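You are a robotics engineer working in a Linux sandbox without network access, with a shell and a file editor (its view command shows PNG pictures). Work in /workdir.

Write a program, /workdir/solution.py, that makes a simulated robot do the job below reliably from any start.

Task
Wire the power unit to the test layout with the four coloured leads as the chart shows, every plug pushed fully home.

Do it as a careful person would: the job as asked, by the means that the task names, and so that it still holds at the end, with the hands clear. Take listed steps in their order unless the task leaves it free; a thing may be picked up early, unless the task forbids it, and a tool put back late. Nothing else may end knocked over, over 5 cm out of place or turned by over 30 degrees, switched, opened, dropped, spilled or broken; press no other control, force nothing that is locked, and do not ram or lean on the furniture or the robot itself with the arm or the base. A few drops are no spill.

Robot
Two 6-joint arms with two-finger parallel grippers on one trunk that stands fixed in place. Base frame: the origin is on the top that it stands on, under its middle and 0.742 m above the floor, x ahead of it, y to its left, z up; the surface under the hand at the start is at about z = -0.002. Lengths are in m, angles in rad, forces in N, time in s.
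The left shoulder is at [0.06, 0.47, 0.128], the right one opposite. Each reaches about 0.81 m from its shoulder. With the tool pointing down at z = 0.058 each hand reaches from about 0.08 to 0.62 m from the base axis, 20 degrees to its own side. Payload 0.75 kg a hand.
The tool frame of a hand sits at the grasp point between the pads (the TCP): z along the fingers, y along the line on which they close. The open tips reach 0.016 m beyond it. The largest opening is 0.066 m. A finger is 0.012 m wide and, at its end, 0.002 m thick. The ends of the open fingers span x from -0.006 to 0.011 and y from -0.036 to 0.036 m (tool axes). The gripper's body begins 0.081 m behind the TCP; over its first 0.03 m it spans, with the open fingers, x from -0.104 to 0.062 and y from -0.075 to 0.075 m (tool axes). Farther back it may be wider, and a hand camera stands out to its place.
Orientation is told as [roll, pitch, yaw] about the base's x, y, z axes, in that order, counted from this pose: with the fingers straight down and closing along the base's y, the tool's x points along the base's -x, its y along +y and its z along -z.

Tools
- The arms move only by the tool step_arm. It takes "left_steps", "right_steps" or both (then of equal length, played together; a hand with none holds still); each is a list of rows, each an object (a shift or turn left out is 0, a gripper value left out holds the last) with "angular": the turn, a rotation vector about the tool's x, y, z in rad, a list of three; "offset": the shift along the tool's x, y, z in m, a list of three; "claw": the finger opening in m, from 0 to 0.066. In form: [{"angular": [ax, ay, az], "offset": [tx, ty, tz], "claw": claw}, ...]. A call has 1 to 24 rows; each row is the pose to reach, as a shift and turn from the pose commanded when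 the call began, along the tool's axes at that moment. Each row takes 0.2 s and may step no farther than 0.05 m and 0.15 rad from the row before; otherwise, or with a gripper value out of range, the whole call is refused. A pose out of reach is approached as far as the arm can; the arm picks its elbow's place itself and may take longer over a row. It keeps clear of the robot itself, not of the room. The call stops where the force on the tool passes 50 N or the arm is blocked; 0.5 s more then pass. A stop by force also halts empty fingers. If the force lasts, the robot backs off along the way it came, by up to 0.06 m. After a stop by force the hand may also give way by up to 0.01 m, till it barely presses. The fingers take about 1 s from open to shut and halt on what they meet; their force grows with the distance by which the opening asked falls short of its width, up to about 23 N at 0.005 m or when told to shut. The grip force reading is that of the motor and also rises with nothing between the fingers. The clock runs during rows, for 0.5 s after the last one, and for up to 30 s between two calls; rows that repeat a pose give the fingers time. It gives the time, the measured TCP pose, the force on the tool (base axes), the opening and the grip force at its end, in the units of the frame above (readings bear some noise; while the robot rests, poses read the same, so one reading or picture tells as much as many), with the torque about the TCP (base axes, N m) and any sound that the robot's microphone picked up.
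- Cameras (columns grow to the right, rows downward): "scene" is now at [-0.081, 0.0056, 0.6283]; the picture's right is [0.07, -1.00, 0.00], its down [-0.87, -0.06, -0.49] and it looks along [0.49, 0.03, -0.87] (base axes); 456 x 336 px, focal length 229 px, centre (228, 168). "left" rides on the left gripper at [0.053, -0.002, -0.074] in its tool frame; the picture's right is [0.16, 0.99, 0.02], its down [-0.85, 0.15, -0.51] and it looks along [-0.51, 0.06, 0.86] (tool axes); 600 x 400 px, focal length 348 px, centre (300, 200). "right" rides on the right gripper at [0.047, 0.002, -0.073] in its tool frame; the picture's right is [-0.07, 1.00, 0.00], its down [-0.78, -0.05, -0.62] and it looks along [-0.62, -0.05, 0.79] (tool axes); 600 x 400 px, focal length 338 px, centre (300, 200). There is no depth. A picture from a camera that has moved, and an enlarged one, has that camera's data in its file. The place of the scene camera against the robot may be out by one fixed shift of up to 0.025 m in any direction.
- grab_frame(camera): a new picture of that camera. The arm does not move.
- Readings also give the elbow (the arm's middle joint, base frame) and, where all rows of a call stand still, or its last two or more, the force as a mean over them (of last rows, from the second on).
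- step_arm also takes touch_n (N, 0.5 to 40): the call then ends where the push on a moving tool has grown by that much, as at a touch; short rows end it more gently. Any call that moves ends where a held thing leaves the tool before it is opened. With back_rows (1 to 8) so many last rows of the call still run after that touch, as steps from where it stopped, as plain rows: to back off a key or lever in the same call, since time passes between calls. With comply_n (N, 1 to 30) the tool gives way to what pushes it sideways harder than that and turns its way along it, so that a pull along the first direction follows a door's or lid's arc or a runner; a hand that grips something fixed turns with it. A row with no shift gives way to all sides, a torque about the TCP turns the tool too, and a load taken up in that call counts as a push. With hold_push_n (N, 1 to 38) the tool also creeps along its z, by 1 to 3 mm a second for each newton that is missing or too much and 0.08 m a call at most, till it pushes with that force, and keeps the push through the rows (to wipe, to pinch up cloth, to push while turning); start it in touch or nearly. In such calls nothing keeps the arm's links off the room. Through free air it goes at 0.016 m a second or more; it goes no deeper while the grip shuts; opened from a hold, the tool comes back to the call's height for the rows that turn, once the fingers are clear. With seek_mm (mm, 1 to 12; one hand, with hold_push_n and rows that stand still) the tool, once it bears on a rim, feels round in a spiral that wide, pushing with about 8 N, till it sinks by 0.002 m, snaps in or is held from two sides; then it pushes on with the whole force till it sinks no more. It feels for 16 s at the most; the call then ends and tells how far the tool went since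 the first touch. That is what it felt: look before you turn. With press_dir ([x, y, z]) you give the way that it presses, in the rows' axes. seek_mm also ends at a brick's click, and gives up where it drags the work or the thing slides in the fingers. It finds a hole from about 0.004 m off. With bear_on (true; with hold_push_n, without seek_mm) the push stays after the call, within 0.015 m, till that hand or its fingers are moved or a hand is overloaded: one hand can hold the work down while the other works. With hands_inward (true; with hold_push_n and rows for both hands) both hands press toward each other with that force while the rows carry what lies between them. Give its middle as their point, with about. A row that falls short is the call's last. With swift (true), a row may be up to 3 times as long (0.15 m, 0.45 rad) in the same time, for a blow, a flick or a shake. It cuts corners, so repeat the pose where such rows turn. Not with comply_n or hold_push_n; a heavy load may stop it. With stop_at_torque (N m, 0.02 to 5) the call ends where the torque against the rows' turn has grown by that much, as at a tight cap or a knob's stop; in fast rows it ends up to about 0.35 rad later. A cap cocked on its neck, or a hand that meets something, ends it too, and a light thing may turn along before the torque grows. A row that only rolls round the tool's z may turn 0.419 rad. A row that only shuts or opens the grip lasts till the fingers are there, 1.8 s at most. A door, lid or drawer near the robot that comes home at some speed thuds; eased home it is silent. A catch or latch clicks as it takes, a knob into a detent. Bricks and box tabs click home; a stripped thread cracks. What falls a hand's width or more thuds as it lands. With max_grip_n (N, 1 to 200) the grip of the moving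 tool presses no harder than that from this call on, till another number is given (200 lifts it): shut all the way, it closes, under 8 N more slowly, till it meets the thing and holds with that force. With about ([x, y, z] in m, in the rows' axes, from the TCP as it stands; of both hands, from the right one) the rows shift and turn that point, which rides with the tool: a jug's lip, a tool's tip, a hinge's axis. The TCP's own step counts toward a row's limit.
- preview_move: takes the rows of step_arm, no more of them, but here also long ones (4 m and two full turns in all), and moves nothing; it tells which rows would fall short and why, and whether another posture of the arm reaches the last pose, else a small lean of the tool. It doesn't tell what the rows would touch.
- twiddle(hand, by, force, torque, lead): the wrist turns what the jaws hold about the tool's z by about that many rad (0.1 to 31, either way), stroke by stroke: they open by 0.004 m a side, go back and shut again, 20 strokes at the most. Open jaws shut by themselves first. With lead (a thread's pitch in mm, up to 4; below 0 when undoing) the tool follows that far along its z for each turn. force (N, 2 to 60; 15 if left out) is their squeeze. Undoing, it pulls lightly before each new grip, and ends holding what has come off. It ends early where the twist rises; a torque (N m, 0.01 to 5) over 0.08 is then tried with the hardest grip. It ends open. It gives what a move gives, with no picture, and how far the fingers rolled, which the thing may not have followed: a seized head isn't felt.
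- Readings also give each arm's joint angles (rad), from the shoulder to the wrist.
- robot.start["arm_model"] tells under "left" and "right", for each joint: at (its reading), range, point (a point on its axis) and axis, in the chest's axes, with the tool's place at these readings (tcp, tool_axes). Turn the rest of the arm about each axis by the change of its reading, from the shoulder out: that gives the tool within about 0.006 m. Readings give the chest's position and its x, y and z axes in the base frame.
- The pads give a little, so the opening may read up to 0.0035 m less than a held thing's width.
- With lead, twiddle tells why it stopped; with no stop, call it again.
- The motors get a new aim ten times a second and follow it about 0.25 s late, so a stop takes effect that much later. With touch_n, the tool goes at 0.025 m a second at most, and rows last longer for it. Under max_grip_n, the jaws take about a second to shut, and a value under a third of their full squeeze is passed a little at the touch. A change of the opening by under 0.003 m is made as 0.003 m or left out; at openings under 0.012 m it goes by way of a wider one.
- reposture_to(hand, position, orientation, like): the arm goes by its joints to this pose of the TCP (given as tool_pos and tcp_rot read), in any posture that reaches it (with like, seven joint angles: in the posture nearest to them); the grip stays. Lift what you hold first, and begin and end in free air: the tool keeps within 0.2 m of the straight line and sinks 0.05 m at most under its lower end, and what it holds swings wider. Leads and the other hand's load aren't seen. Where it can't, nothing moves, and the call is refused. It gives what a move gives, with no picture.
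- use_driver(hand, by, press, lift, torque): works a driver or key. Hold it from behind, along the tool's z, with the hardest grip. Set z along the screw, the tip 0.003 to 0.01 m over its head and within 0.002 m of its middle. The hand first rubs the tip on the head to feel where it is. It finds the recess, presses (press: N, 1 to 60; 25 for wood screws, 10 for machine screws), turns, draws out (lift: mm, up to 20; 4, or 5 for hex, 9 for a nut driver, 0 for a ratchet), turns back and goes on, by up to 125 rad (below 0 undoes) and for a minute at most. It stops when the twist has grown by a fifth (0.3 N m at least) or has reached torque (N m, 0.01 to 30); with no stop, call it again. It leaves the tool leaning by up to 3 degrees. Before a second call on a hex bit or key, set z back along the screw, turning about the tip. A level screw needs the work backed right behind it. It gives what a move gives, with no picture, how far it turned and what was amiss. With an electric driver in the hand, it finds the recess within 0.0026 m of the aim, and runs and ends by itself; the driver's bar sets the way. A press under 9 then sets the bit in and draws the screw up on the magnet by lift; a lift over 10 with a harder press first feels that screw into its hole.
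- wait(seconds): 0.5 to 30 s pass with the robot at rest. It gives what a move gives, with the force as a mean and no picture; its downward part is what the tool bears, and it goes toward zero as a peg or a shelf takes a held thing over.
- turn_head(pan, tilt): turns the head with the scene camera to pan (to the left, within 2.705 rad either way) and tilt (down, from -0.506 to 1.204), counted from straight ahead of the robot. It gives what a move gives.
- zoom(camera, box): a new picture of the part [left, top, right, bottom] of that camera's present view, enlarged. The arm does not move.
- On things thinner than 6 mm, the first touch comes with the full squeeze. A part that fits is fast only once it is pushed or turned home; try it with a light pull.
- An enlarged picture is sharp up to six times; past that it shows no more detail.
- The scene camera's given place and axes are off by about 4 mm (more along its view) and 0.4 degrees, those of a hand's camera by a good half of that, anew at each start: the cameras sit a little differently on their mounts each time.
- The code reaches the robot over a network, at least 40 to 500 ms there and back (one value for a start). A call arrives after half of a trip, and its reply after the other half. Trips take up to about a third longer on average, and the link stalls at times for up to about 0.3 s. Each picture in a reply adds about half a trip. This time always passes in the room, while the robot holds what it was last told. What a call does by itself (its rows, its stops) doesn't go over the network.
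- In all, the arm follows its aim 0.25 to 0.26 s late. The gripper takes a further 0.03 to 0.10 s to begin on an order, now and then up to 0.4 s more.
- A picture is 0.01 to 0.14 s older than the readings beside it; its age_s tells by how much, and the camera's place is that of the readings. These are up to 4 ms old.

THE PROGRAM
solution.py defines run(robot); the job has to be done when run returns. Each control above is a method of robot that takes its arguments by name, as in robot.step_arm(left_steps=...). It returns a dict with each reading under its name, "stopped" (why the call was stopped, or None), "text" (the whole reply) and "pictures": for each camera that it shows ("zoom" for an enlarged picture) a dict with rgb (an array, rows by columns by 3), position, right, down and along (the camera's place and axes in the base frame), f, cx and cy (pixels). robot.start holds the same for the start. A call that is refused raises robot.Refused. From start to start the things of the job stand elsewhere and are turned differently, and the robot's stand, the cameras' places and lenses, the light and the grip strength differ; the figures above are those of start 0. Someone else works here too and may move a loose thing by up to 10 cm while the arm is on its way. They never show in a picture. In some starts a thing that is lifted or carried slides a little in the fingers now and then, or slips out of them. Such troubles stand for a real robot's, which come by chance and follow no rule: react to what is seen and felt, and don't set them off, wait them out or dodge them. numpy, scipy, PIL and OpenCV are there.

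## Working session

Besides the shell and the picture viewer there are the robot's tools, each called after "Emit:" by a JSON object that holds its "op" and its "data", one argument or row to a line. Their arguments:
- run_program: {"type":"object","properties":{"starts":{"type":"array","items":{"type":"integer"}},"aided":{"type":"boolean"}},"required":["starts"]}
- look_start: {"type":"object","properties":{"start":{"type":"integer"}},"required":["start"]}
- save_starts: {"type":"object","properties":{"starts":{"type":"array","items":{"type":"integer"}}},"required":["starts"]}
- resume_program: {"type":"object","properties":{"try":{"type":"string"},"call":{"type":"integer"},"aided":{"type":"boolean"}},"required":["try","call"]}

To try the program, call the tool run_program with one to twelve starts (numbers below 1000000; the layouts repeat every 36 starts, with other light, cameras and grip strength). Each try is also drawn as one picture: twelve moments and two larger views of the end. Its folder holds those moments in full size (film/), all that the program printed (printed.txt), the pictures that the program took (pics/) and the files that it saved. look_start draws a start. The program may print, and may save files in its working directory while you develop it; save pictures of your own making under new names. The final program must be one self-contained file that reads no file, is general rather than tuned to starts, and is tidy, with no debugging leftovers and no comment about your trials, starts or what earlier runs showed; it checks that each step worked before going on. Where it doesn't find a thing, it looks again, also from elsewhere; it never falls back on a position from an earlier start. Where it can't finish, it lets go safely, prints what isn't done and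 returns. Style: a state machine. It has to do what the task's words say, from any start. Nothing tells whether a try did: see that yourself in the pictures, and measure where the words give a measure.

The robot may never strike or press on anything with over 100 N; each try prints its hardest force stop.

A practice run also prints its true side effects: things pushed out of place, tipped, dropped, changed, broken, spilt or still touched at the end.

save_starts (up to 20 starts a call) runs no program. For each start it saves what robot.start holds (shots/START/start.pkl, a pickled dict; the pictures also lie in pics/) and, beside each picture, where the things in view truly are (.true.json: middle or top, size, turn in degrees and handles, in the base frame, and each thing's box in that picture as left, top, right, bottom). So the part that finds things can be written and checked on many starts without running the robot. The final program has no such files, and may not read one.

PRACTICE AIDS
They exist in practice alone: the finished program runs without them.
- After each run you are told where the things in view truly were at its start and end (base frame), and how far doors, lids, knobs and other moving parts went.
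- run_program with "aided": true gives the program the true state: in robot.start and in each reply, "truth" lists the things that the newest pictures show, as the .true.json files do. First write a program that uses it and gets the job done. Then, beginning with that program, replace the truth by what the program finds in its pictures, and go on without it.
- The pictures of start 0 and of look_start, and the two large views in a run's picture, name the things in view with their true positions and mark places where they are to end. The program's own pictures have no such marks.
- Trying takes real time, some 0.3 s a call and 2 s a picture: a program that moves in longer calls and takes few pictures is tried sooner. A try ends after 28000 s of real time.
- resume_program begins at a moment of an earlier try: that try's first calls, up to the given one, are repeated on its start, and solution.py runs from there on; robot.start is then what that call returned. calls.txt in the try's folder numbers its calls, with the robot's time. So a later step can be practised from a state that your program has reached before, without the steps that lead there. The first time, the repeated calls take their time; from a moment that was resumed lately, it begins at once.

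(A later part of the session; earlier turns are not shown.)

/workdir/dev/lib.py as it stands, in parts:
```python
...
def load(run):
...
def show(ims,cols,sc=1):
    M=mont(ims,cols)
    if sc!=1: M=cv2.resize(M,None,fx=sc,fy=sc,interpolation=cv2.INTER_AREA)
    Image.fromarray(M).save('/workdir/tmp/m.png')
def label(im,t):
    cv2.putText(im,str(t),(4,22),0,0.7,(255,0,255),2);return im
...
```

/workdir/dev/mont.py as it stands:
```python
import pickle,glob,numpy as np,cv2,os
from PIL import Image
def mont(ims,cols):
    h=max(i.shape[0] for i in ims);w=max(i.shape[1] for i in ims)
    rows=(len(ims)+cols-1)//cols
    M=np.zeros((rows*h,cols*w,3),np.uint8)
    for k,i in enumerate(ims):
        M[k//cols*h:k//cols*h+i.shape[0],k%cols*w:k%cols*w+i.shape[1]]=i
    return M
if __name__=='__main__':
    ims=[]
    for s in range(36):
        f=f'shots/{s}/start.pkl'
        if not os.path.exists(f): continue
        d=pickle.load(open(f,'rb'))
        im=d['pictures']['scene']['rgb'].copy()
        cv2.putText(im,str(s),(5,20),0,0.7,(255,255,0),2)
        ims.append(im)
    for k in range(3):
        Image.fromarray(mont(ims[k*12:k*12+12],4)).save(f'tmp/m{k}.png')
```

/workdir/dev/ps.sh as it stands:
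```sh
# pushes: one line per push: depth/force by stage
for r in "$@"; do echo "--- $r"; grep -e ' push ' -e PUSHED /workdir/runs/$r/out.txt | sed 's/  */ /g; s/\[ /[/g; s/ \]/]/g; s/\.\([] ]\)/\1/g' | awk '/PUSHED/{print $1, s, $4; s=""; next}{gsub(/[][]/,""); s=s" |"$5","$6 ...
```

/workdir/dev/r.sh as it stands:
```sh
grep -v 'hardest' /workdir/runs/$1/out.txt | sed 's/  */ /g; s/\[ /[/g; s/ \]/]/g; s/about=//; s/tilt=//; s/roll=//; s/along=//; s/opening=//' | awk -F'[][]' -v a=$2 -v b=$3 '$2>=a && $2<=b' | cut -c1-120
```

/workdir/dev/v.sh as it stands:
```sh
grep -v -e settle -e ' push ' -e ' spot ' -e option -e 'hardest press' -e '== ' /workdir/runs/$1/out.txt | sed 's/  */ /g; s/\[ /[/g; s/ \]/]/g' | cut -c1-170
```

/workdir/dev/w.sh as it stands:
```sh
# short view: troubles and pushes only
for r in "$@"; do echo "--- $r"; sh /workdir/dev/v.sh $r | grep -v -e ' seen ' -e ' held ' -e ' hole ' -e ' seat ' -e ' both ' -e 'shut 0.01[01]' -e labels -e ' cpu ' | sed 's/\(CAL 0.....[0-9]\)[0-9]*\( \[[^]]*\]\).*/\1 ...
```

Emit:
{"op": "run_program", "data": {
  "starts": [72,77,78,79,80,81,82,83,87,88,91,92]
}}

```text
start 72: the program ran to its end; ended at 1207 s after 755 calls; force stops 0; side effects: none; picture: runs/023_start72/film.png
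truly, at the start (base frame, m): red lead middle [0.217, -0.02, 0.002]; red plug middle [0.283, 0.249, 0.004], turned 47.0 degrees; blue lead middle [0.245, 0.017, 0.001]; blue plug middle [0.288, -0.239, 0.004], turned 49.0 degrees; green lead middle [0.327, 0.135, 0.0]; green plug middle [0.307, 0.435, 0.004], turned -4.0 degrees; green plug middle [0.35, -0.165, 0.004], turned -175.0 degrees; yellow lead middle [0.211, 0.076, 0.001]; test layout chart middle [0.59, 0.073, 0.125], turned -86.0 degrees; grey model paint pot middle [0.606, -0.219, 0.02], turned 86.0 degrees
truly, at the end (base frame, m): red lead middle [0.254, 0.1, 0.015]; red plug middle [0.361, -0.128, 0.031], turned -76.0 degrees; blue lead middle [0.265, 0.095, 0.013]; blue plug middle [0.352, 0.007, 0.031], turned -87.0 degrees; green lead middle [0.244, 0.019, 0.009]; green plug middle [0.365, -0.195, 0.031], turned -58.0 degrees; yellow lead middle [0.212, 0.027, 0.008]; yellow plug middle [0.357, -0.06, 0.031], turned -66.0 degrees; yellow model paint pot middle [0.618, -0.346, 0.02], turned -57.0 degrees; grey model paint pot middle [0.606, -0.219, 0.02], turned 86.0 degrees; brown model paint pot middle [0.647, -0.399, 0.02], turned -91.0 degrees; blue model paint pot middle [0.676, -0.319, 0.02], turned 20.0 degrees; test layout chart middle [0.59, 0.073, 0.125], turned -86.0 degrees

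start 77: the program ran to its end; ended at 858 s after 532 calls; force stops 0; side effects: none; picture: runs/023_start77/film.png
truly, at the start (base frame, m): red lead middle [0.328, -0.008, -0.003]; red plug middle [0.376, 0.29, 0.001], turned -91.0 degrees; red plug middle [0.278, -0.305, 0.001], turned -91.0 degrees; blue lead middle [0.116, -0.007, -0.003]; blue plug middle [0.159, 0.288, 0.001], turned -10.0 degrees; blue plug middle [0.157, -0.271, 0.001], turned 78.0 degrees; green lead middle [0.306, 0.116, -0.003]; green plug middle [0.333, 0.414, 0.001], turned 44.0 degrees; green plug middle [0.28, -0.183, 0.001], turned 178.0 degrees; yellow lead middle [0.163, 0.093, -0.003]; yellow plug middle [0.205, 0.334, 0.001], turned 76.0 degrees; yellow plug middle [0.19, -0.167, 0.001], turned -170.0 degrees; test layout chart middle [0.607, 0.041, 0.118], turned -96.0 degrees; grey model paint pot middle [0.604, -0.282, 0.017], turned 52.0 degrees; blue model paint pot middle [0.588, -0.346, 0.017], turned 9.0 degrees
truly, at the end (base frame, m): red lead middle [0.287, 0.124, 0.008]; red plug middle [0.346, -0.117, 0.028], turned -7.0 degrees; blue lead middle [0.235, 0.17, 0.007]; blue plug middle [0.361, 0.018, 0.028], turned 61.0 degrees; green lead middle [0.283, 0.058, 0.004]; green plug middle [0.338, -0.184, 0.028], turned 59.0 degrees; yellow lead middle [0.292, 0.101, 0.006]; yellow plug middle [0.353, -0.049, 0.028], turned 160.0 degrees; brown model paint pot middle [0.564, -0.421, 0.017], turned -56.0 degrees; blue model paint pot middle [0.588, -0.346, 0.017], turned 9.0 degrees; grey model paint pot middle [0.604, -0.282, 0.017], turned 52.0 degrees; yellow model paint pot middle [0.627, -0.383, 0.017], turned -17.0 degrees

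start 78: the program ran to its end; ended at 763 s after 505 calls; force stops 0; side effects: none; picture: runs/023_start78/film.png
truly, at the start (base frame, m): red lead middle [0.261, 0.001, -0.003]; red plug middle [0.302, 0.284, 0.001], turned 88.0 degrees; red plug middle [0.271, -0.292, 0.001], turned 71.0 degrees; blue lead middle [0.198, 0.052, -0.003]; blue plug middle [0.249, 0.302, 0.001], turned 100.0 degrees; blue plug middle [0.202, -0.231, 0.001], turned 43.0 degrees; green lead middle [0.292, 0.096, -0.003]; green plug middle [0.28, 0.397, 0.001], turned 49.0 degrees; green plug middle [0.308, -0.204, 0.001], turned -164.0 degrees; yellow lead middle [0.333, 0.214, -0.003]; yellow plug middle [0.348, 0.49, 0.001], turned 88.0 degrees; yellow plug middle [0.313, -0.067, 0.001], turned 80.0 degrees; test layout chart middle [0.599, 0.099, 0.118], turned -93.0 degrees; grey model paint pot middle [0.584, -0.223, 0.02], turned 55.0 degrees; yellow model paint pot middle [0.596, -0.337, 0.02], turned -57.0 degrees; blue model paint pot middle [0.638, -0.308, 0.02], turned 8.0 degrees
truly, at the end (base frame, m): red lead middle [0.28, 0.142, 0.009]; red plug middle [0.381, 0.383, 0.028], turned -96.0 degrees; red plug middle [0.347, -0.093, 0.028], turned -49.0 degrees; blue lead middle [0.223, 0.185, 0.009]; blue plug middle [0.377, 0.329, 0.029], turned -6.0 degrees; blue plug middle [0.356, 0.043, 0.028], turned -61.0 degrees; green lead middle [0.269, 0.076, 0.005]; green plug middle [0.373, 0.275, 0.029], turned -3.0 degrees; green plug middle [0.342, -0.16, 0.028], turned -68.0 degrees; yellow lead middle [0.239, 0.099, 0.005]; yellow plug middle [0.369, 0.222, 0.029], turned 64.0 degrees; yellow plug middle [0.351, -0.025, 0.028], turned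 -16.0 degrees; yellow model paint pot middle [0.596, -0.337, 0.02], turned -57.0 degrees; grey model paint pot middle [0.584, -0.223, 0.02], turned 55.0 degrees; blue model paint pot middle [0.638, -0.308, 0.02], turned 8.0 degrees; brown model paint pot middle [0.625, -0.432, 0.02], turned -116.0 degrees

start 79: the program ran to its end; ended at 885 s after 519 calls; force stops 0; side effects: none; picture: runs/023_start79/film.png
truly, at the start (base frame, m): red lead middle [0.208, -0.054, -0.007]; red plug middle [0.208, 0.242, -0.004], turned 24.0 degrees; red plug middle [0.214, -0.329, -0.003], turned -178.0 degrees; blue lead middle [0.167, 0.014, -0.007]; blue plug middle [0.128, 0.305, -0.004], turned -13.0 degrees; blue plug middle [0.119, -0.267, -0.004], turned -67.0 degrees; green lead middle [0.361, 0.046, -0.007]; green plug middle [0.383, 0.293, -0.004], turned -34.0 degrees; green plug middle [0.308, -0.222, -0.004], turned 100.0 degrees; yellow lead middle [0.236, 0.079, -0.007]; yellow plug middle [0.255, 0.379, -0.004], turned -29.0 degrees; yellow plug middle [0.238, -0.219, -0.004], turned 126.0 degrees; test layout chart middle [0.632, 0.034, 0.119], turned -95.0 degrees; grey model paint pot middle [0.649, -0.254, 0.015], turned 86.0 degrees
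truly, at the end (base frame, m): red lead middle [0.316, 0.101, 0.006]; red plug middle [0.378, -0.13, 0.023], turned -88.0 degrees; blue lead middle [0.32, 0.106, 0.008]; blue plug middle [0.389, 0.0, 0.023], turned -153.0 degrees; green lead middle [0.356, 0.009, 0.0]; green plug middle [0.372, -0.195, 0.023], turned -159.0 degrees; yellow lead middle [0.26, 0.099, -0.001]; yellow plug middle [0.384, -0.066, 0.022], turned -53.0 degrees; yellow model paint pot middle [0.613, -0.414, 0.015], turned 3.0 degrees; blue model paint pot middle [0.646, -0.364, 0.015], turned 41.0 degrees; grey model paint pot middle [0.649, -0.254, 0.015], turned 86.0 degrees; brown model paint pot middle [0.653, -0.44, 0.015], turned -87.0 degrees

start 80: the program ran to its end; ended at 904 s after 603 calls; force stops 0; side effects: none; picture: runs/023_start80/film.png
truly, at the start (base frame, m): red lead middle [0.309, 0.009, -0.003]; red plug middle [0.324, 0.302, 0.0], turned 10.0 degrees; red plug middle [0.247, -0.265, 0.0], turned 100.0 degrees; blue lead middle [0.216, 0.054, -0.003]; blue plug middle [0.184, 0.347, 0.0], turned -10.0 degrees; blue plug middle [0.219, -0.244, 0.0], turned 58.0 degrees; green lead middle [0.374, 0.147, -0.003]; green plug middle [0.406, 0.441, 0.0], turned 25.0 degrees; green plug middle [0.335, -0.144, 0.0], turned 137.0 degrees; yellow lead middle [0.259, 0.158, -0.003]; yellow plug middle [0.336, 0.415, 0.0], turned -95.0 degrees; yellow plug middle [0.155, -0.083, 0.0], turned 77.0 degrees; test layout chart middle [0.616, 0.054, 0.122], turned -96.0 degrees; grey model paint pot middle [0.604, -0.269, 0.016], turned 94.0 degrees; yellow model paint pot middle [0.593, -0.348, 0.016], turned -57.0 degrees
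truly, at the end (base frame, m): red lead middle [0.312, 0.115, 0.01]; red plug middle [0.361, -0.105, 0.026], turned -134.0 degrees; blue lead middle [0.26, 0.149, 0.004]; blue plug middle [0.404, 0.313, 0.026], turned -4.0 degrees; blue plug middle [0.374, 0.021, 0.026], turned -51.0 degrees; green lead middle [0.299, 0.067, 0.008]; green plug middle [0.355, -0.168, 0.026], turned 32.0 degrees; yellow lead middle [0.323, 0.082, 0.012]; yellow plug middle [0.368, -0.042, 0.026], turned -54.0 degrees; yellow model paint pot middle [0.593, -0.348, 0.016], turned -57.0 degrees; brown model paint pot middle [0.593, -0.43, 0.016], turned -115.0 degrees; grey model paint pot middle [0.604, -0.269, 0.016], turned 94.0 degrees; blue model paint pot middle [0.641, -0.33, 0.016], turned 6.0 degrees; test layout chart middle [0.616, 0.054, 0.122], turned -96.0 degrees

start 81: the program ran to its end; ended at 872 s after 474 calls; force stops 0; side effects: none; picture: runs/023_start81/film.png
truly, at the start (base frame, m): red lead middle [0.254, -0.021, 0.0]; red plug middle [0.282, 0.266, 0.004], turned 105.0 degrees; red plug middle [0.241, -0.319, 0.004], turned 170.0 degrees; blue lead middle [0.102, 0.001, 0.0]; blue plug middle [0.176, 0.248, 0.004], turned 123.0 degrees; blue plug middle [0.126, -0.284, 0.004], turned 69.0 degrees; green lead middle [0.334, 0.103, 0.0]; green plug middle [0.349, 0.392, 0.004], turned 112.0 degrees; green plug middle [0.323, -0.185, 0.004], turned -96.0 degrees; yellow lead middle [0.215, 0.096, 0.0]; yellow plug middle [0.23, 0.389, 0.004], turned 98.0 degrees; yellow plug middle [0.186, -0.19, 0.004], turned 54.0 degrees; test layout chart middle [0.621, 0.06, 0.132], turned -92.0 degrees
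truly, at the end (base frame, m): red lead middle [0.295, 0.11, 0.01]; red plug middle [0.396, 0.349, 0.03], turned -20.0 degrees; red plug middle [0.378, -0.123, 0.03], turned -8.0 degrees; blue lead middle [0.246, 0.155, 0.009]; blue plug middle [0.394, 0.298, 0.03], turned -73.0 degrees; blue plug middle [0.383, 0.006, 0.03], turned 7.0 degrees; green lead middle [0.283, 0.039, 0.007]; green plug middle [0.392, 0.247, 0.03], turned 122.0 degrees; green plug middle [0.376, -0.187, 0.03], turned -13.0 degrees; yellow lead middle [0.24, 0.082, 0.009]; yellow plug middle [0.39, 0.196, 0.03], turned -134.0 degrees; yellow plug middle [0.381, -0.059, 0.03], turned -9.0 degrees; yellow model paint pot middle [0.625, -0.342, 0.023], turned 3.0 degrees; grey model paint pot middle [0.628, -0.241, 0.023], turned 93.0 degrees; blue model paint pot middle [0.656, -0.299, 0.023], turned 40.0 degrees; brown model paint pot middle [0.649, -0.42, 0.023], turned -81.0 degrees

start 82: the program ran to its end; ended at 917 s after 537 calls; force stops 0; side effects: none; picture: runs/023_start82/film.png
truly, at the start (base frame, m): red lead middle [0.272, -0.007, -0.002]; red plug middle [0.295, 0.285, 0.002], turned 25.0 degrees; red plug middle [0.289, -0.305, 0.002], turned 161.0 degrees; blue lead middle [0.201, -0.012, -0.002]; blue plug middle [0.177, 0.259, 0.002], turned 166.0 degrees; blue plug middle [0.259, -0.287, 0.002], turned 14.0 degrees; green lead middle [0.319, 0.055, -0.002]; green plug middle [0.348, 0.34, 0.002], turned 106.0 degrees; green plug middle [0.37, -0.21, 0.002], turned 57.0 degrees; yellow lead middle [0.234, 0.123, -0.001]; yellow plug middle [0.265, 0.417, 0.002], turned 18.0 degrees; yellow plug middle [0.265, -0.169, 0.002], turned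 108.0 degrees; test layout chart middle [0.621, 0.083, 0.132], turned -89.0 degrees; grey model paint pot middle [0.676, -0.223, 0.019], turned 82.0 degrees
truly, at the end (base frame, m): red lead middle [0.297, 0.127, 0.008]; red plug middle [0.377, 0.367, 0.028], turned -50.0 degrees; red plug middle [0.393, -0.106, 0.028], turned -80.0 degrees; blue lead middle [0.243, 0.148, 0.009]; blue plug middle [0.379, 0.315, 0.029], turned -1.0 degrees; blue plug middle [0.388, 0.025, 0.029], turned -124.0 degrees; green lead middle [0.285, 0.043, 0.006]; green plug middle [0.38, 0.263, 0.028], turned -45.0 degrees; green plug middle [0.394, -0.171, 0.028], turned -109.0 degrees; yellow lead middle [0.246, 0.1, 0.007]; yellow plug middle [0.382, 0.211, 0.028], turned -74.0 degrees; yellow plug middle [0.39, -0.04, 0.028], turned -58.0 degrees; yellow model paint pot middle [0.632, -0.33, 0.019], turned -61.0 degrees; brown model paint pot middle [0.657, -0.416, 0.019], turned -82.0 degrees; test layout chart middle [0.621, 0.083, 0.132], turned -89.0 degrees; blue model paint pot middle [0.687, -0.301, 0.019], turned 42.0 degrees

start 83: the program ran to its end; ended at 893 s after 553 calls; force stops 0; side effects: none; picture: runs/023_start83/film.png
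truly, at the start (base frame, m): red lead middle [0.193, -0.032, -0.001]; red plug middle [0.142, 0.225, 0.003], turned 72.0 degrees; red plug middle [0.28, -0.301, 0.003], turned 157.0 degrees; blue lead middle [0.303, -0.023, -0.001]; blue plug middle [0.225, 0.258, 0.003], turned 92.0 degrees; blue plug middle [0.377, -0.277, 0.003], turned 84.0 degrees; green lead middle [0.336, 0.157, -0.001]; green plug middle [0.266, 0.389, 0.003], turned 82.0 degrees; green plug middle [0.361, -0.119, 0.003], turned 52.0 degrees; yellow lead middle [0.194, -0.018, 0.0]; yellow plug middle [0.07, 0.24, 0.003], turned -50.0 degrees; yellow plug middle [0.206, -0.296, 0.003], turned 100.0 degrees; test layout chart middle [0.611, 0.147, 0.13], turned -85.0 degrees
truly, at the end (base frame, m): red lead middle [0.349, 0.168, 0.033]; red plug middle [0.401, -0.098, 0.03], turned -72.0 degrees; blue lead middle [0.256, 0.125, 0.007]; blue plug middle [0.389, 0.032, 0.029], turned 4.0 degrees; green lead middle [0.283, 0.058, 0.007]; green plug middle [0.408, -0.164, 0.029], turned -69.0 degrees; yellow lead middle [0.333, 0.113, 0.016]; yellow plug middle [0.372, 0.217, 0.03], turned -20.0 degrees; yellow plug middle [0.396, -0.033, 0.029], turned 2.0 degrees; test layout chart middle [0.611, 0.147, 0.13], turned -85.0 degrees; brown model paint pot middle [0.679, -0.371, 0.022], turned -124.0 degrees; grey model paint pot middle [0.653, -0.2, 0.022], turned 25.0 degrees; yellow model paint pot middle [0.704, -0.313, 0.022], turned -19.0 degrees; blue model paint pot middle [0.699, -0.259, 0.022], turned 50.0 degrees

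start 87: the program ran to its end; ended at 740 s after 491 calls; force stops 0; side effects: none; picture: runs/023_start87/film.png
truly, at the start (base frame, m): red lead middle [0.258, 0.015, 0.002]; red plug middle [0.259, 0.314, 0.006], turned -43.0 degrees; red plug middle [0.258, -0.285, 0.006], turned 168.0 degrees; blue lead middle [0.209, 0.074, 0.002]; blue plug middle [0.234, 0.329, 0.006], turned 15.0 degrees; blue plug middle [0.211, -0.188, 0.006], turned 113.0 degrees; green lead middle [0.297, 0.094, 0.003]; green plug middle [0.37, 0.349, 0.006], turned 86.0 degrees; green plug middle [0.281, -0.182, 0.006], turned 114.0 degrees; yellow lead middle [0.086, 0.062, 0.002]; yellow plug middle [0.09, 0.326, 0.006], turned 132.0 degrees; yellow plug middle [0.123, -0.217, 0.006], turned 29.0 degrees; test layout chart middle [0.596, 0.045, 0.139], turned -97.0 degrees; grey model paint pot middle [0.602, -0.254, 0.023], turned 82.0 degrees
truly, at the end (base frame, m): red lead middle [0.274, 0.13, 0.012]; red plug middle [0.387, 0.36, 0.032], turned 27.0 degrees; red plug middle [0.337, -0.108, 0.031], turned -28.0 degrees; blue lead middle [0.272, 0.11, 0.015]; blue plug middle [0.381, 0.31, 0.032], turned 176.0 degrees; blue plug middle [0.35, 0.018, 0.032], turned -139.0 degrees; green lead middle [0.269, 0.059, 0.009]; green plug middle [0.33, -0.171, 0.031], turned -74.0 degrees; yellow lead middle [0.212, 0.093, 0.011]; yellow plug middle [0.344, -0.045, 0.031], turned -60.0 degrees; yellow model paint pot middle [0.587, -0.369, 0.023], turned -51.0 degrees; brown model paint pot middle [0.569, -0.44, 0.023], turned -78.0 degrees; grey model paint pot middle [0.602, -0.254, 0.023], turned 82.0 degrees; blue model paint pot middle [0.619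, -0.318, 0.023], turned 19.0 degrees; test layout chart middle [0.596, 0.045, 0.139], turned -97.0 degrees

start 88: the program ran to its end; ended at 1028 s after 554 calls; force stops 0; side effects: none; picture: runs/023_start88/film.png
truly, at the start (base frame, m): red lead middle [0.241, -0.049, -0.001]; red plug middle [0.325, 0.238, 0.002], turned 44.0 degrees; red plug middle [0.16, -0.337, 0.002], turned 117.0 degrees; blue lead middle [0.191, 0.014, -0.001]; blue plug middle [0.198, 0.289, 0.002], turned 65.0 degrees; blue plug middle [0.227, -0.259, 0.002], turned -95.0 degrees; green lead middle [0.204, 0.028, -0.002]; green plug middle [0.285, 0.294, 0.002], turned 55.0 degrees; green plug middle [0.12, -0.24, 0.002], turned -124.0 degrees; yellow lead middle [0.274, 0.169, -0.002]; yellow plug middle [0.257, 0.467, 0.002], turned 59.0 degrees; yellow plug middle [0.287, -0.129, 0.002], turned 136.0 degrees; test layout chart middle [0.578, 0.052, 0.12], turned -96.0 degrees; grey model paint pot middle [0.536, -0.287, 0.02], turned 73.0 degrees
truly, at the end (base frame, m): red lead middle [0.255, 0.126, 0.007]; red plug middle [0.323, -0.108, 0.028], turned 7.0 degrees; blue lead middle [0.211, 0.166, 0.007]; blue plug middle [0.336, 0.019, 0.028], turned -30.0 degrees; green lead middle [0.23, 0.051, 0.007]; green plug middle [0.36, 0.259, 0.028], turned 8.0 degrees; green plug middle [0.317, -0.172, 0.028], turned 3.0 degrees; yellow lead middle [0.241, 0.101, 0.007]; yellow plug middle [0.355, 0.209, 0.028], turned -80.0 degrees; yellow plug middle [0.329, -0.045, 0.028], turned -9.0 degrees; grey model paint pot middle [0.536, -0.287, 0.02], turned 73.0 degrees; yellow model paint pot middle [0.558, -0.378, 0.02], turned -38.0 degrees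; brown model paint pot middle [0.543, -0.444, 0.02], turned -48.0 degrees; blue model paint pot middle [0.604, -0.333, 0.02], turned 6.0 degrees; test layout chart middle [0.578, 0.052, 0.12], turned -96.0 degrees

start 91: the program ran to its end; ended at 1097 s after 580 calls; force stops 0; side effects: none; picture: runs/023_start91/film.png
truly, at the start (base frame, m): red lead middle [0.211, -0.013, -0.006]; red plug middle [0.138, 0.238, -0.002], turned 139.0 degrees; blue lead middle [0.252, -0.003, -0.005]; blue plug middle [0.25, 0.266, -0.002], turned 142.0 degrees; blue plug middle [0.151, -0.241, -0.002], turned 29.0 degrees; green lead middle [0.317, 0.027, -0.005]; green plug middle [0.337, 0.322, -0.002], turned 69.0 degrees; green plug middle [0.3, -0.27, -0.002], turned 126.0 degrees; yellow lead middle [0.327, 0.159, -0.005]; yellow plug middle [0.333, 0.452, -0.002], turned 70.0 degrees; yellow plug middle [0.321, -0.134, -0.002], turned -9.0 degrees; test layout chart middle [0.591, 0.098, 0.124], turned -92.0 degrees; grey model paint pot middle [0.633, -0.241, 0.016], turned 92.0 degrees; blue model paint pot middle [0.623, -0.335, 0.016], turned 41.0 degrees
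truly, at the end (base frame, m): red lead middle [0.272, 0.097, 0.002]; red plug middle [0.342, 0.344, 0.025], turned -171.0 degrees; red plug middle [0.354, -0.132, 0.025], turned -56.0 degrees; blue lead middle [0.278, 0.092, 0.014]; blue plug middle [0.343, 0.29, 0.025], turned 121.0 degrees; blue plug middle [0.35, 0.003, 0.026], turned -136.0 degrees; green lead middle [0.274, 0.001, 0.004]; green plug middle [0.355, -0.2, 0.025], turned -23.0 degrees; yellow lead middle [0.307, 0.1, 0.003]; yellow plug middle [0.352, -0.065, 0.025], turned -74.0 degrees; blue model paint pot middle [0.623, -0.335, 0.016], turned 41.0 degrees; brown model paint pot middle [0.611, -0.433, 0.016], turned -23.0 degrees; grey model paint pot middle [0.633, -0.241, 0.016], turned 92.0 degrees; test layout chart middle [0.591, 0.098, 0.124], turned -92.0 degrees; yellow model paint pot middle [0.668, -0.387, 0.016], turned -70.0 degrees

start 92: the program ran to its end; ended at 895 s after 504 calls; force stops 0; side effects: none; picture: runs/023_start92/film.png
truly, at the start (base frame, m): red lead middle [0.228, -0.044, 0.002]; red plug middle [0.26, 0.239, 0.005], turned 80.0 degrees; red plug middle [0.322, -0.283, 0.005], turned 132.0 degrees; blue lead middle [0.264, -0.024, 0.002]; blue plug middle [0.294, 0.256, 0.005], turned -10.0 degrees; blue plug middle [0.263, -0.314, 0.005], turned -29.0 degrees; green lead middle [0.149, 0.054, 0.001]; green plug middle [0.139, 0.317, 0.005], turned 123.0 degrees; green plug middle [0.184, -0.233, 0.005], turned 156.0 degrees; yellow lead middle [0.266, 0.107, 0.001]; yellow plug middle [0.219, 0.402, 0.005], turned 66.0 degrees; yellow plug middle [0.313, -0.187, 0.005], turned 132.0 degrees; test layout chart middle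 [0.577, 0.115, 0.136], turned -88.0 degrees; grey model paint pot middle [0.601, -0.177, 0.021], turned 74.0 degrees
truly, at the end (base frame, m): red lead middle [0.248, 0.144, 0.009]; red plug middle [0.335, 0.383, 0.03], turned 152.0 degrees; red plug middle [0.337, -0.086, 0.03], turned -62.0 degrees; blue lead middle [0.27, 0.107, 0.014]; blue plug middle [0.335, 0.333, 0.03], turned 92.0 degrees; blue plug middle [0.337, 0.039, 0.03], turned -119.0 degrees; green lead middle [0.229, 0.065, 0.01]; green plug middle [0.335, 0.284, 0.03], turned -178.0 degrees; green plug middle [0.338, -0.149, 0.03], turned -60.0 degrees; yellow lead middle [0.282, 0.11, 0.008]; yellow plug middle [0.335, 0.234, 0.03], turned -167.0 degrees; yellow plug middle [0.337, -0.023, 0.03], turned -133.0 degrees; yellow model paint pot middle [0.591, -0.286, 0.021], turned -25.0 degrees; test layout chart middle [0.577, 0.115, 0.136], turned -88.0 degrees; blue model paint pot middle [0.637, -0.321, 0.021], turned -19.0 degrees; grey model paint pot middle [0.601, -0.177, 0.021], turned 74.0 degrees
```

```bash
cd /workdir && sh dev/w.sh $(cd runs; ls -d 023*) | grep -v -e serve -e ' shut ' | cut -c1-125
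```

```text
--- 023_start72
[61] CAL 0.00047 [43, 36, 8]
[110] lay at [0.305 -0.295 0.0054] 0.0
[203] lay at [0.29 -0.055 0.0045] 0.0
[260] PUSHED 0 False [-5. 0.4 0.4] 0.6
[289] PUSHED 1 False [-4.7 0. 1.5] 0.6
[314] PUSHED 2 True [-0.6 -0.2 1.6] 0.6
[594] approach: the red plug is no longer where it was
[609] drag [0.189 0.1737 0.0153] [0.2545 0.0173 0.0429]
[638] drag [0.1849 0.0494 0.0153] [0.2253 -0.0784 0.0427]
[668] drag [0.2294 -0.003 0.0153] [0.3149 0.1093 0.0429]
[755] All four leads are wired as the chart shows.
ok: [1.5 [-0.7 [-0.2 [0.3 [-0.4 [0.8 [0.5
--- 023_start77
[64] CAL 0.00028 [47, 46, 13]
[299] lay at [0.275 0.245 -0.0004] 1.022108596743522
[532] All four leads are wired as the chart shows.
ok: [-1.2 [-0.2 [-0.4 [1. [-0.3 [-0.5 [-1.1 [0.6
--- 023_start78
[61] CAL 0.00026 [44, 41, 8]
[121] PUSHED 0 False [-12.7 -0.3 -2.6] 0.0
[141] PUSHED 1 True [-2.2 0.1 1.9] 0.0
[505] All four leads are wired as the chart shows.
ok: [0.7 [0.4 [1.3 [0.1 [1.5 [1.6 [0.9
--- 023_start79
[63] CAL 0.00031 [47, 41, 14]
[519] All four leads are wired as the chart shows.
ok: [1.5 [0.3 [0.2 [0.1 [0.9 [-0.4 [0.8 [1.3
--- 023_start80
[64] CAL 0.0006 [43, 41, 12] [-2.5 -0.8 1.5 -3.2 2.9 -1.9 30.7 30.1]
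[320] lay at [0.245 0.26 0.0026] 0.8776688306396816
[494] drag [0.1878 0.3258 0.0148] [0.3048 0.2682 0.042]
[522] drag [0.2365 0.2134 0.0147] [0.1504 0.2527 0.0426]
[603] All four leads are wired as the chart shows.
ok: [-0.7 [-0.7 [0.4 [-0.5 [1.2 [-0.2 [-0.3 [1.6
--- 023_start81
[62] CAL 0.00033 [45, 37, 10]
[474] All four leads are wired as the chart shows.
ok: [0.8 [-0.6 [0.4 [-0.3 [-0.3 [-1.1 [-1.2 [1.2
--- 023_start82
[61] CAL 0.00040 [45, 38, 8]
[203] lay at [0.305 -0.19 0.0033] -0.7530117764895712
[537] All four leads are wired as the chart shows.
ok: [0.8 [-0.6 [-0.7 [0.7 [2.3 [0.4 [-0.4 [1.4
--- 023_start83
[63] CAL 0.00023 [36, 46, 11]
[457] PUSHED 0 False [-9.6 -3. -0.7] -0.1
[477] PUSHED 1 True [-0.1 -0.1 0.3] -0.1
[553] All four leads are wired as the chart shows.
ok: [-0.2 [0.3 [-1.7 [-1.2 [-0.7 [0.3 [-1.2
--- 023_start87
[62] CAL 0.00033 [44, 40, 12]
[491] All four leads are wired as the chart shows.
ok: [-1.1 [-1.5 [0.5 [0.4 [-0.8 [-0.3 [1.1 [-0.1
--- 023_start88
[62] CAL 0.00043 [42, 39, 12]
[442] drag [0.2375 0.2145 0.0128] [0.1475 0.1446 0.0418]
[472] drag [0.1928 0.1703 0.0128] [0.3121 0.1142 0.0401]
[554] All four leads are wired as the chart shows.
ok: [-0.5 [1.1 [-0.5 [0.5 [0.1 [-0.4 [0.8 [0.5
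--- 023_start91
[62] CAL 0.00027 [48, 35, 8]
[309] lay at [0.215 0.215 -0.0025] 1.027284568350141
[438] drag [0.2653 0.1674 0.0081] [0.1064 0.1208 0.0365]
[580] All four leads are wired as the chart shows.
ok: [0.3 [-0.1 [-0.7 [0.7 [-1. [-0.6 [0.7 [0.8
--- 023_start92
[60] CAL 0.00034 [44, 40, 8]
[504] All four leads are wired as the chart shows.
ok: [-0.2 [0.4 [0.5 [-0. [-0.1 [-0.1 [-1.2 [0.6
```

View /workdir/runs/023_start72/film.png

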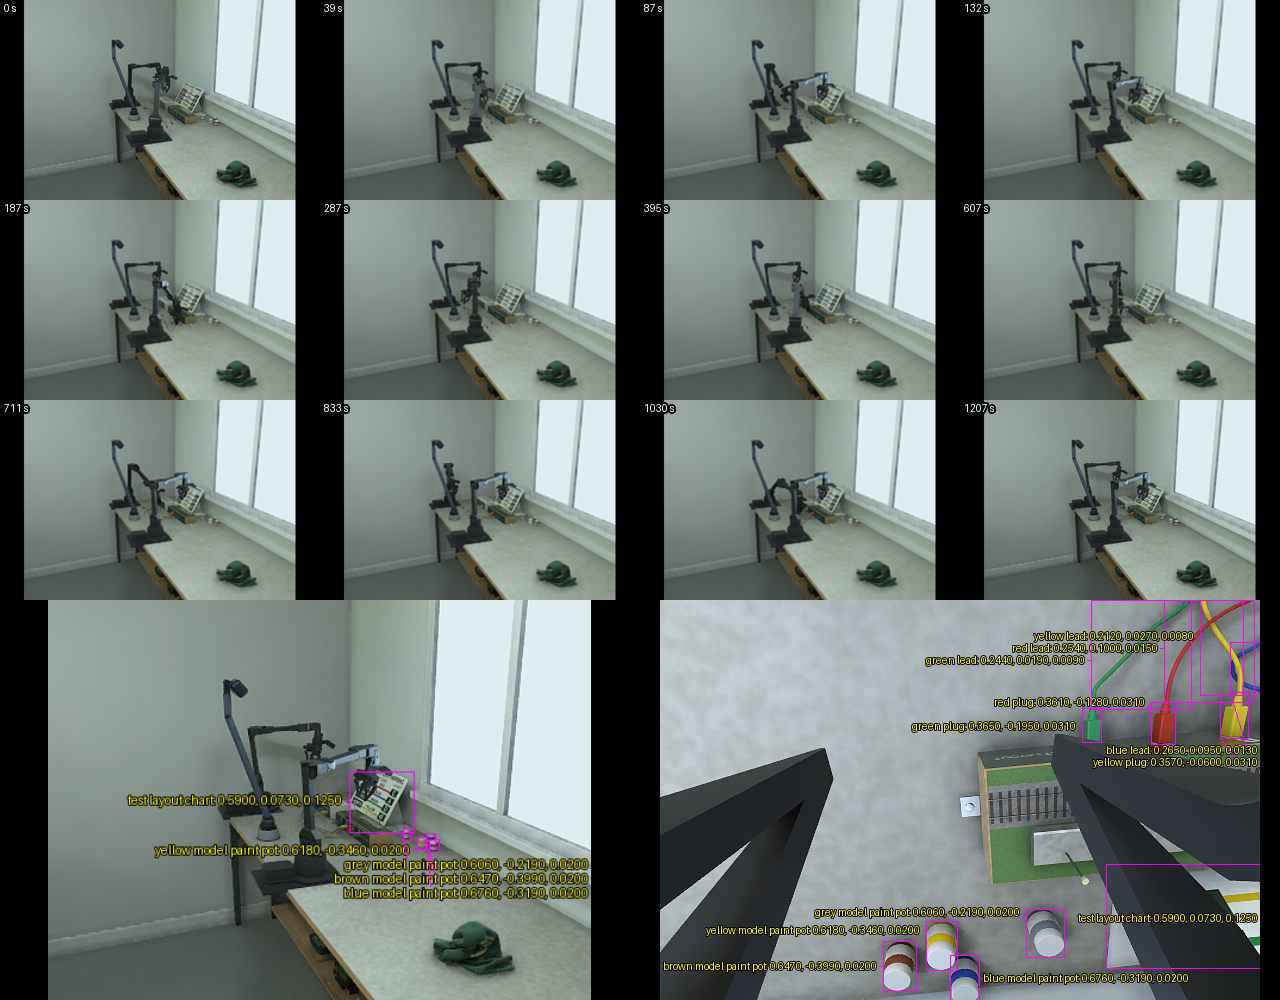

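```bash
cd /workdir/dev && sh ps.sh 023_start72 | sed -n 4,7p | cut -c1-300; for a in "023_start72 238 247" "023_start78 104 121" "023_start83 440 457" "023_start72 585 594"; do echo "-- $a"; sh r.sh $a | sed "s/ ('.*//"; done; grep -h ' seat ' ../runs/023_start72/out.txt | tail -8
```

```text
[289]  |1.5,-0.2,1.8 F6,-2,2 |2.5,-0.4,1.7 F9,-5,3 |2.9,-0.4,1.7 F10,-3,2 |3.4,-0.7,1.6 F14,-5,2 |3.5,-0.7,1.6 F15,-3,0 |3.7,-0.7,1.5 F17,-6,2 |3.9,-0.5,1.5 F20,-9,3 |4.1,-0.5,1.5 F22,-12,4 |4.1,-0.4,1.3 F25,-15,5 |4.4,-0.4,1.3 F28,-18,4 |4.5,-0.2,1.3 F29,-19,3 |4.6,-0.2,1.2 F33,-23,3 False
[314]  |0.7,-0.5,1.3 F4,-0,-1 |1.3,-0.4,1.4 F7,-1,0 |2.4,-0.4,1.3 F8,-1,-1 |3.1,-0.5,1.3 F12,-2,1 |3.4,-0.5,1.3 F13,-2,2 |3.7,-0.6,1 F15,-4,1 |4.5,-0.5,1 F17,-6,3 |7.9,-0.6,0.9 F18,-7,3* |8,-0.6,0.9 F23,-11,3* True
[364]  |1.2,-0.3,0.4 F6,-2,2 |2.1,-0.3,0.4 F8,-3,3 |2.4,-0.4,0.3 F10,-2,1 |3.3,-0.7,0.5 F12,-2,0 |3.5,-0.7,0.5 F12,-0,-0 |4.5,-0.8,0.3 F17,-4,4 |7.3,-0.9,0.3 F18,-4,2* |8.8,-0.9,0.6 F20,-6,5* True
[413]  |1.4,-0.5,0.4 F6,-2,2 |2.1,-0.7,0.4 F8,-1,1 |2.9,-0.6,0.5 F9,-2,1 |3.3,-0.7,0.4 F12,-3,1 |3.7,-0.8,0.4 F14,-2,1 |4.6,-0.9,0.2 F16,-4,2 |7.9,-0.6,0.1 F16,-4,2* |8.8,-0.9,0.2 F21,-8,4* True
-- 023_start72 238 247
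[238] == line_up right
[240] settle [0.7 -1. -0.1] [-1. -2. 0.] 0.2
[241] held blue [1.7 0.7 1.] ypr [0.2 22.3 30.7] w 12.97 m 0.92 0.0162
[241] hole 0.93 [0. 0.4 -0.6]
[241] == enter right
[242] settle [-0.3 -0.7 0.] [-2. -3. -0.] 0.2
[243] settle [0.3 -0.4 0.5] [-1. -3. 0.] 0.2
[244] settle [0.1 -0.1 0.3] [-2. -3. 0.] 0.2
[245] settle [2.3 0.2 0.1] [-3. -4. 1.] 0.1
[245] == push_home right
[246] push (4, 0.001) [-0. -0.5 -0.5] [-5. -1. -0.] 
[247] push (6, 0.001) [0.5 -0.6 -0.8] [-7. -1. 0.] 
-- 023_start78 104 121
[104] == line_up right
[106] settle [-0.6 -0.8 0.1] [-1. -2. 0.] 0.2
[107] held green [1.5 0.2 1.8] ypr [1. 20.6 1.2] w 12.50 m 0.94 0.0118
[107] hole 0.92 [0. 0.2 -0.4]
[107] == enter right
[108] settle [-0.1 -0.6 -1.2] [-1. -2. -0.] 0.2
[109] settle [-0.1 -1.3 -1.5] [-1. -1. 0.] 0.4
[110] settle [-0.3 1.1 -0.2] [-1. -1. 0.] 0.2
[111] settle [2.5 1. 1.9] [-4. -2. 1.] 0.5
[112] settle [2.3 0.2 2.8] [-3. -2. -0.] 0.9
[113] settle [4.8 -0.1 2.8] [-7. -3. -0.] 0.9
[113] == push_home right
[114] push (4, 0.001) [-3.3 -0.2 -2.8] [-7. -2. 1.] 
[115] push (6, 0.001) [-3.3 -0.2 -2.8] [-7. -1. -0.] 
[116] push (8, 0.001) [-3.2 -0.1 -2.8] [-9. -0. -0.] 
[117] push (10, 0.001) [-3.2 -0.1 -2.8] [-10. 0. 0.] 
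[118] push (12, 0.001) [-3.2 -0. -2.8] [-14. -1. 0.] 
[119] push (12, 0.004) [-3.2 0. -2.8] [-15. -3. 2.] 
[121] held green [1. 0.1 2.6] ypr [0.2 22.3 -0.9] w 12.50 m 0.92 0.0118
[121] PUSHED 0 False [-12.7 -0.3 -2.6] 0.0
-- 023_start83 440 457
[440] == line_up left
[442] settle [2.2 7.8 1.] [-2. -4. -0.] 1.2
[443] held red [0.8 -0. -0.4] ypr [-0.9 22.4 -0.1] w 12.59 m 0.79 0.0113
[443] hole 0.46 [0. 6.5 4.7]
[443] == enter left
[444] settle [-0.3 8. -1.4] [-2. -4. -0.] 1.4
[445] settle [1.1 2.6 -0.2] [-2. -5. -1.] 0.3
[446] settle [0.7 2.2 0.1] [-2. -6. -0.] 0.3
[447] settle [1.2 2.5 0.3] [-2. -5. -0.] 0.2
[448] settle [1.1 2.4 0.2] [-1. -5. -0.] 0.2
[449] settle [2.4 2.8 0.5] [-6. -5. 4.] 0.4
[449] == push_home left
[450] push (4, 0.001) [-1.2 -2.5 -0.4] [-11. -1. 5.] 
[451] push (6, 0.001) [-1.1 -2.5 -0.4] [-14. -1. 3.] 
[452] push (8, 0.001) [-1. -2.4 -0.4] [-16. 0. 2.] 
[453] push (10, 0.001) [-1. -2.5 -0.4] [-17. 1. 6.] 
[454] push (12, 0.001) [-1. -2.4 -0.4] [-20. -2. 5.] 
[455] push (12, 0.004) [-1. -2.3 -0.4] [-27. 0. 2.] 
[457] held red [1.2 -0. -1.4] ypr [-0.4 20.7 0.1] w 12.59 m 0.74 0.0113
[457] PUSHED 0 False [-9.6 -3. -0.7] -0.1
-- 023_start72 585 594
[586] spot red [0.292 0.237 0.003] red [292.7 238.7 4.6] ypr [18. 2.1 4.7] w 12.94 m 0.94
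[591] == choose left
[591] option red Grasp(0, 0.38, 0, -0.002, 0.021, crowded=False)
[591] == approach left
[594] seen red [300.2 243.5 4.7] ypr [-160.7 0.1 -0.1] w 13.01 m 0.44
[594] approach: the red plug is no longer where it was
[594] == let_go left
[738]    seat yellow [ 0.  -0.4  0. ] 1.0
[740]    seat green [ 0.3 -0.3 -0. ] 1.0
[742]    seat blue [ 0.1 -0.4 -0. ] 1.0
[744]    seat red [ 0.  -0.6 -0. ] 1.0
[748]    seat green [ 0.3  0.5 -0.1] 1.0
[750]    seat red [-0.2  0.4 -0. ] 1.0
[752]    seat yellow [-0.5  0.3  0. ] 1.0
[754]    seat blue [-1.   0.3 -0. ] 1.0
```

```bash
cd /workdir/dev && sh r.sh 023_start72 260 300 | grep -e held -e hole; cat > t.py <<'E'
from lib import *
ims=[]
for run,idx in (('023_start72',(241,260,289,314,594)),('023_start78',(107,121)),('023_start83',(443,481,485,487,490))):
    L=load(run)
    for i in idx:
        while not L[i][2]['pictures']: i+=1
        for c,p in L[i][2]['pictures'].items(): ims.append(label(np.ascontiguousarray(p['rgb'][::-1,::-1]),f'{run[-2:]} {i}'))
show(ims,3,0.75)
E
python3 t.py; sh r.sh 023_start83 425 440 | grep -e both -e held -e option
```

```text
[260] held blue [1.7 0.5 0.1] ypr [-1.2 12.1 -0.1] w 12.97 m 0.84 0.0118
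[266] held blue [1.9 0.7 0.1] ypr [1.9 14.8 1.4] w 12.97 m 0.86 0.0118
[266] hole 0.92 [0. 0.4 -1.2]
[269] held blue [2.1 0.6 -0.4] ypr [1.9 13.7 1.4] w 12.97 m 0.89 0.0118
[269] hole 0.92 [-0. 0.6 -0.8]
[289] held blue [1.8 0.5 -0.2] ypr [-0.8 14.6 0.8] w 12.97 m 0.84 0.0118
[295] held blue [2.2 0.7 -0.1] ypr [2.2 14.4 1.] w 12.97 m 0.85 0.012
[295] hole 0.93 [-0. 0.6 -0.9]
[298] held blue [2.1 0.7 -0.1] ypr [2.1 14.5 1.3] w 12.97 m 0.85 0.0118
[298] hole 0.93 [-0. 0.7 -1.]
[429] both red [140. 230.5 3.8] ypr [137.6 0.8 -0.6] w 12.66 m 1.00 bench -0.0029
[436] held red [1.2 0.1 -1.2] ypr [-0.1 22.4 -0.6] w 12.59 m 0.84 0.0113
```

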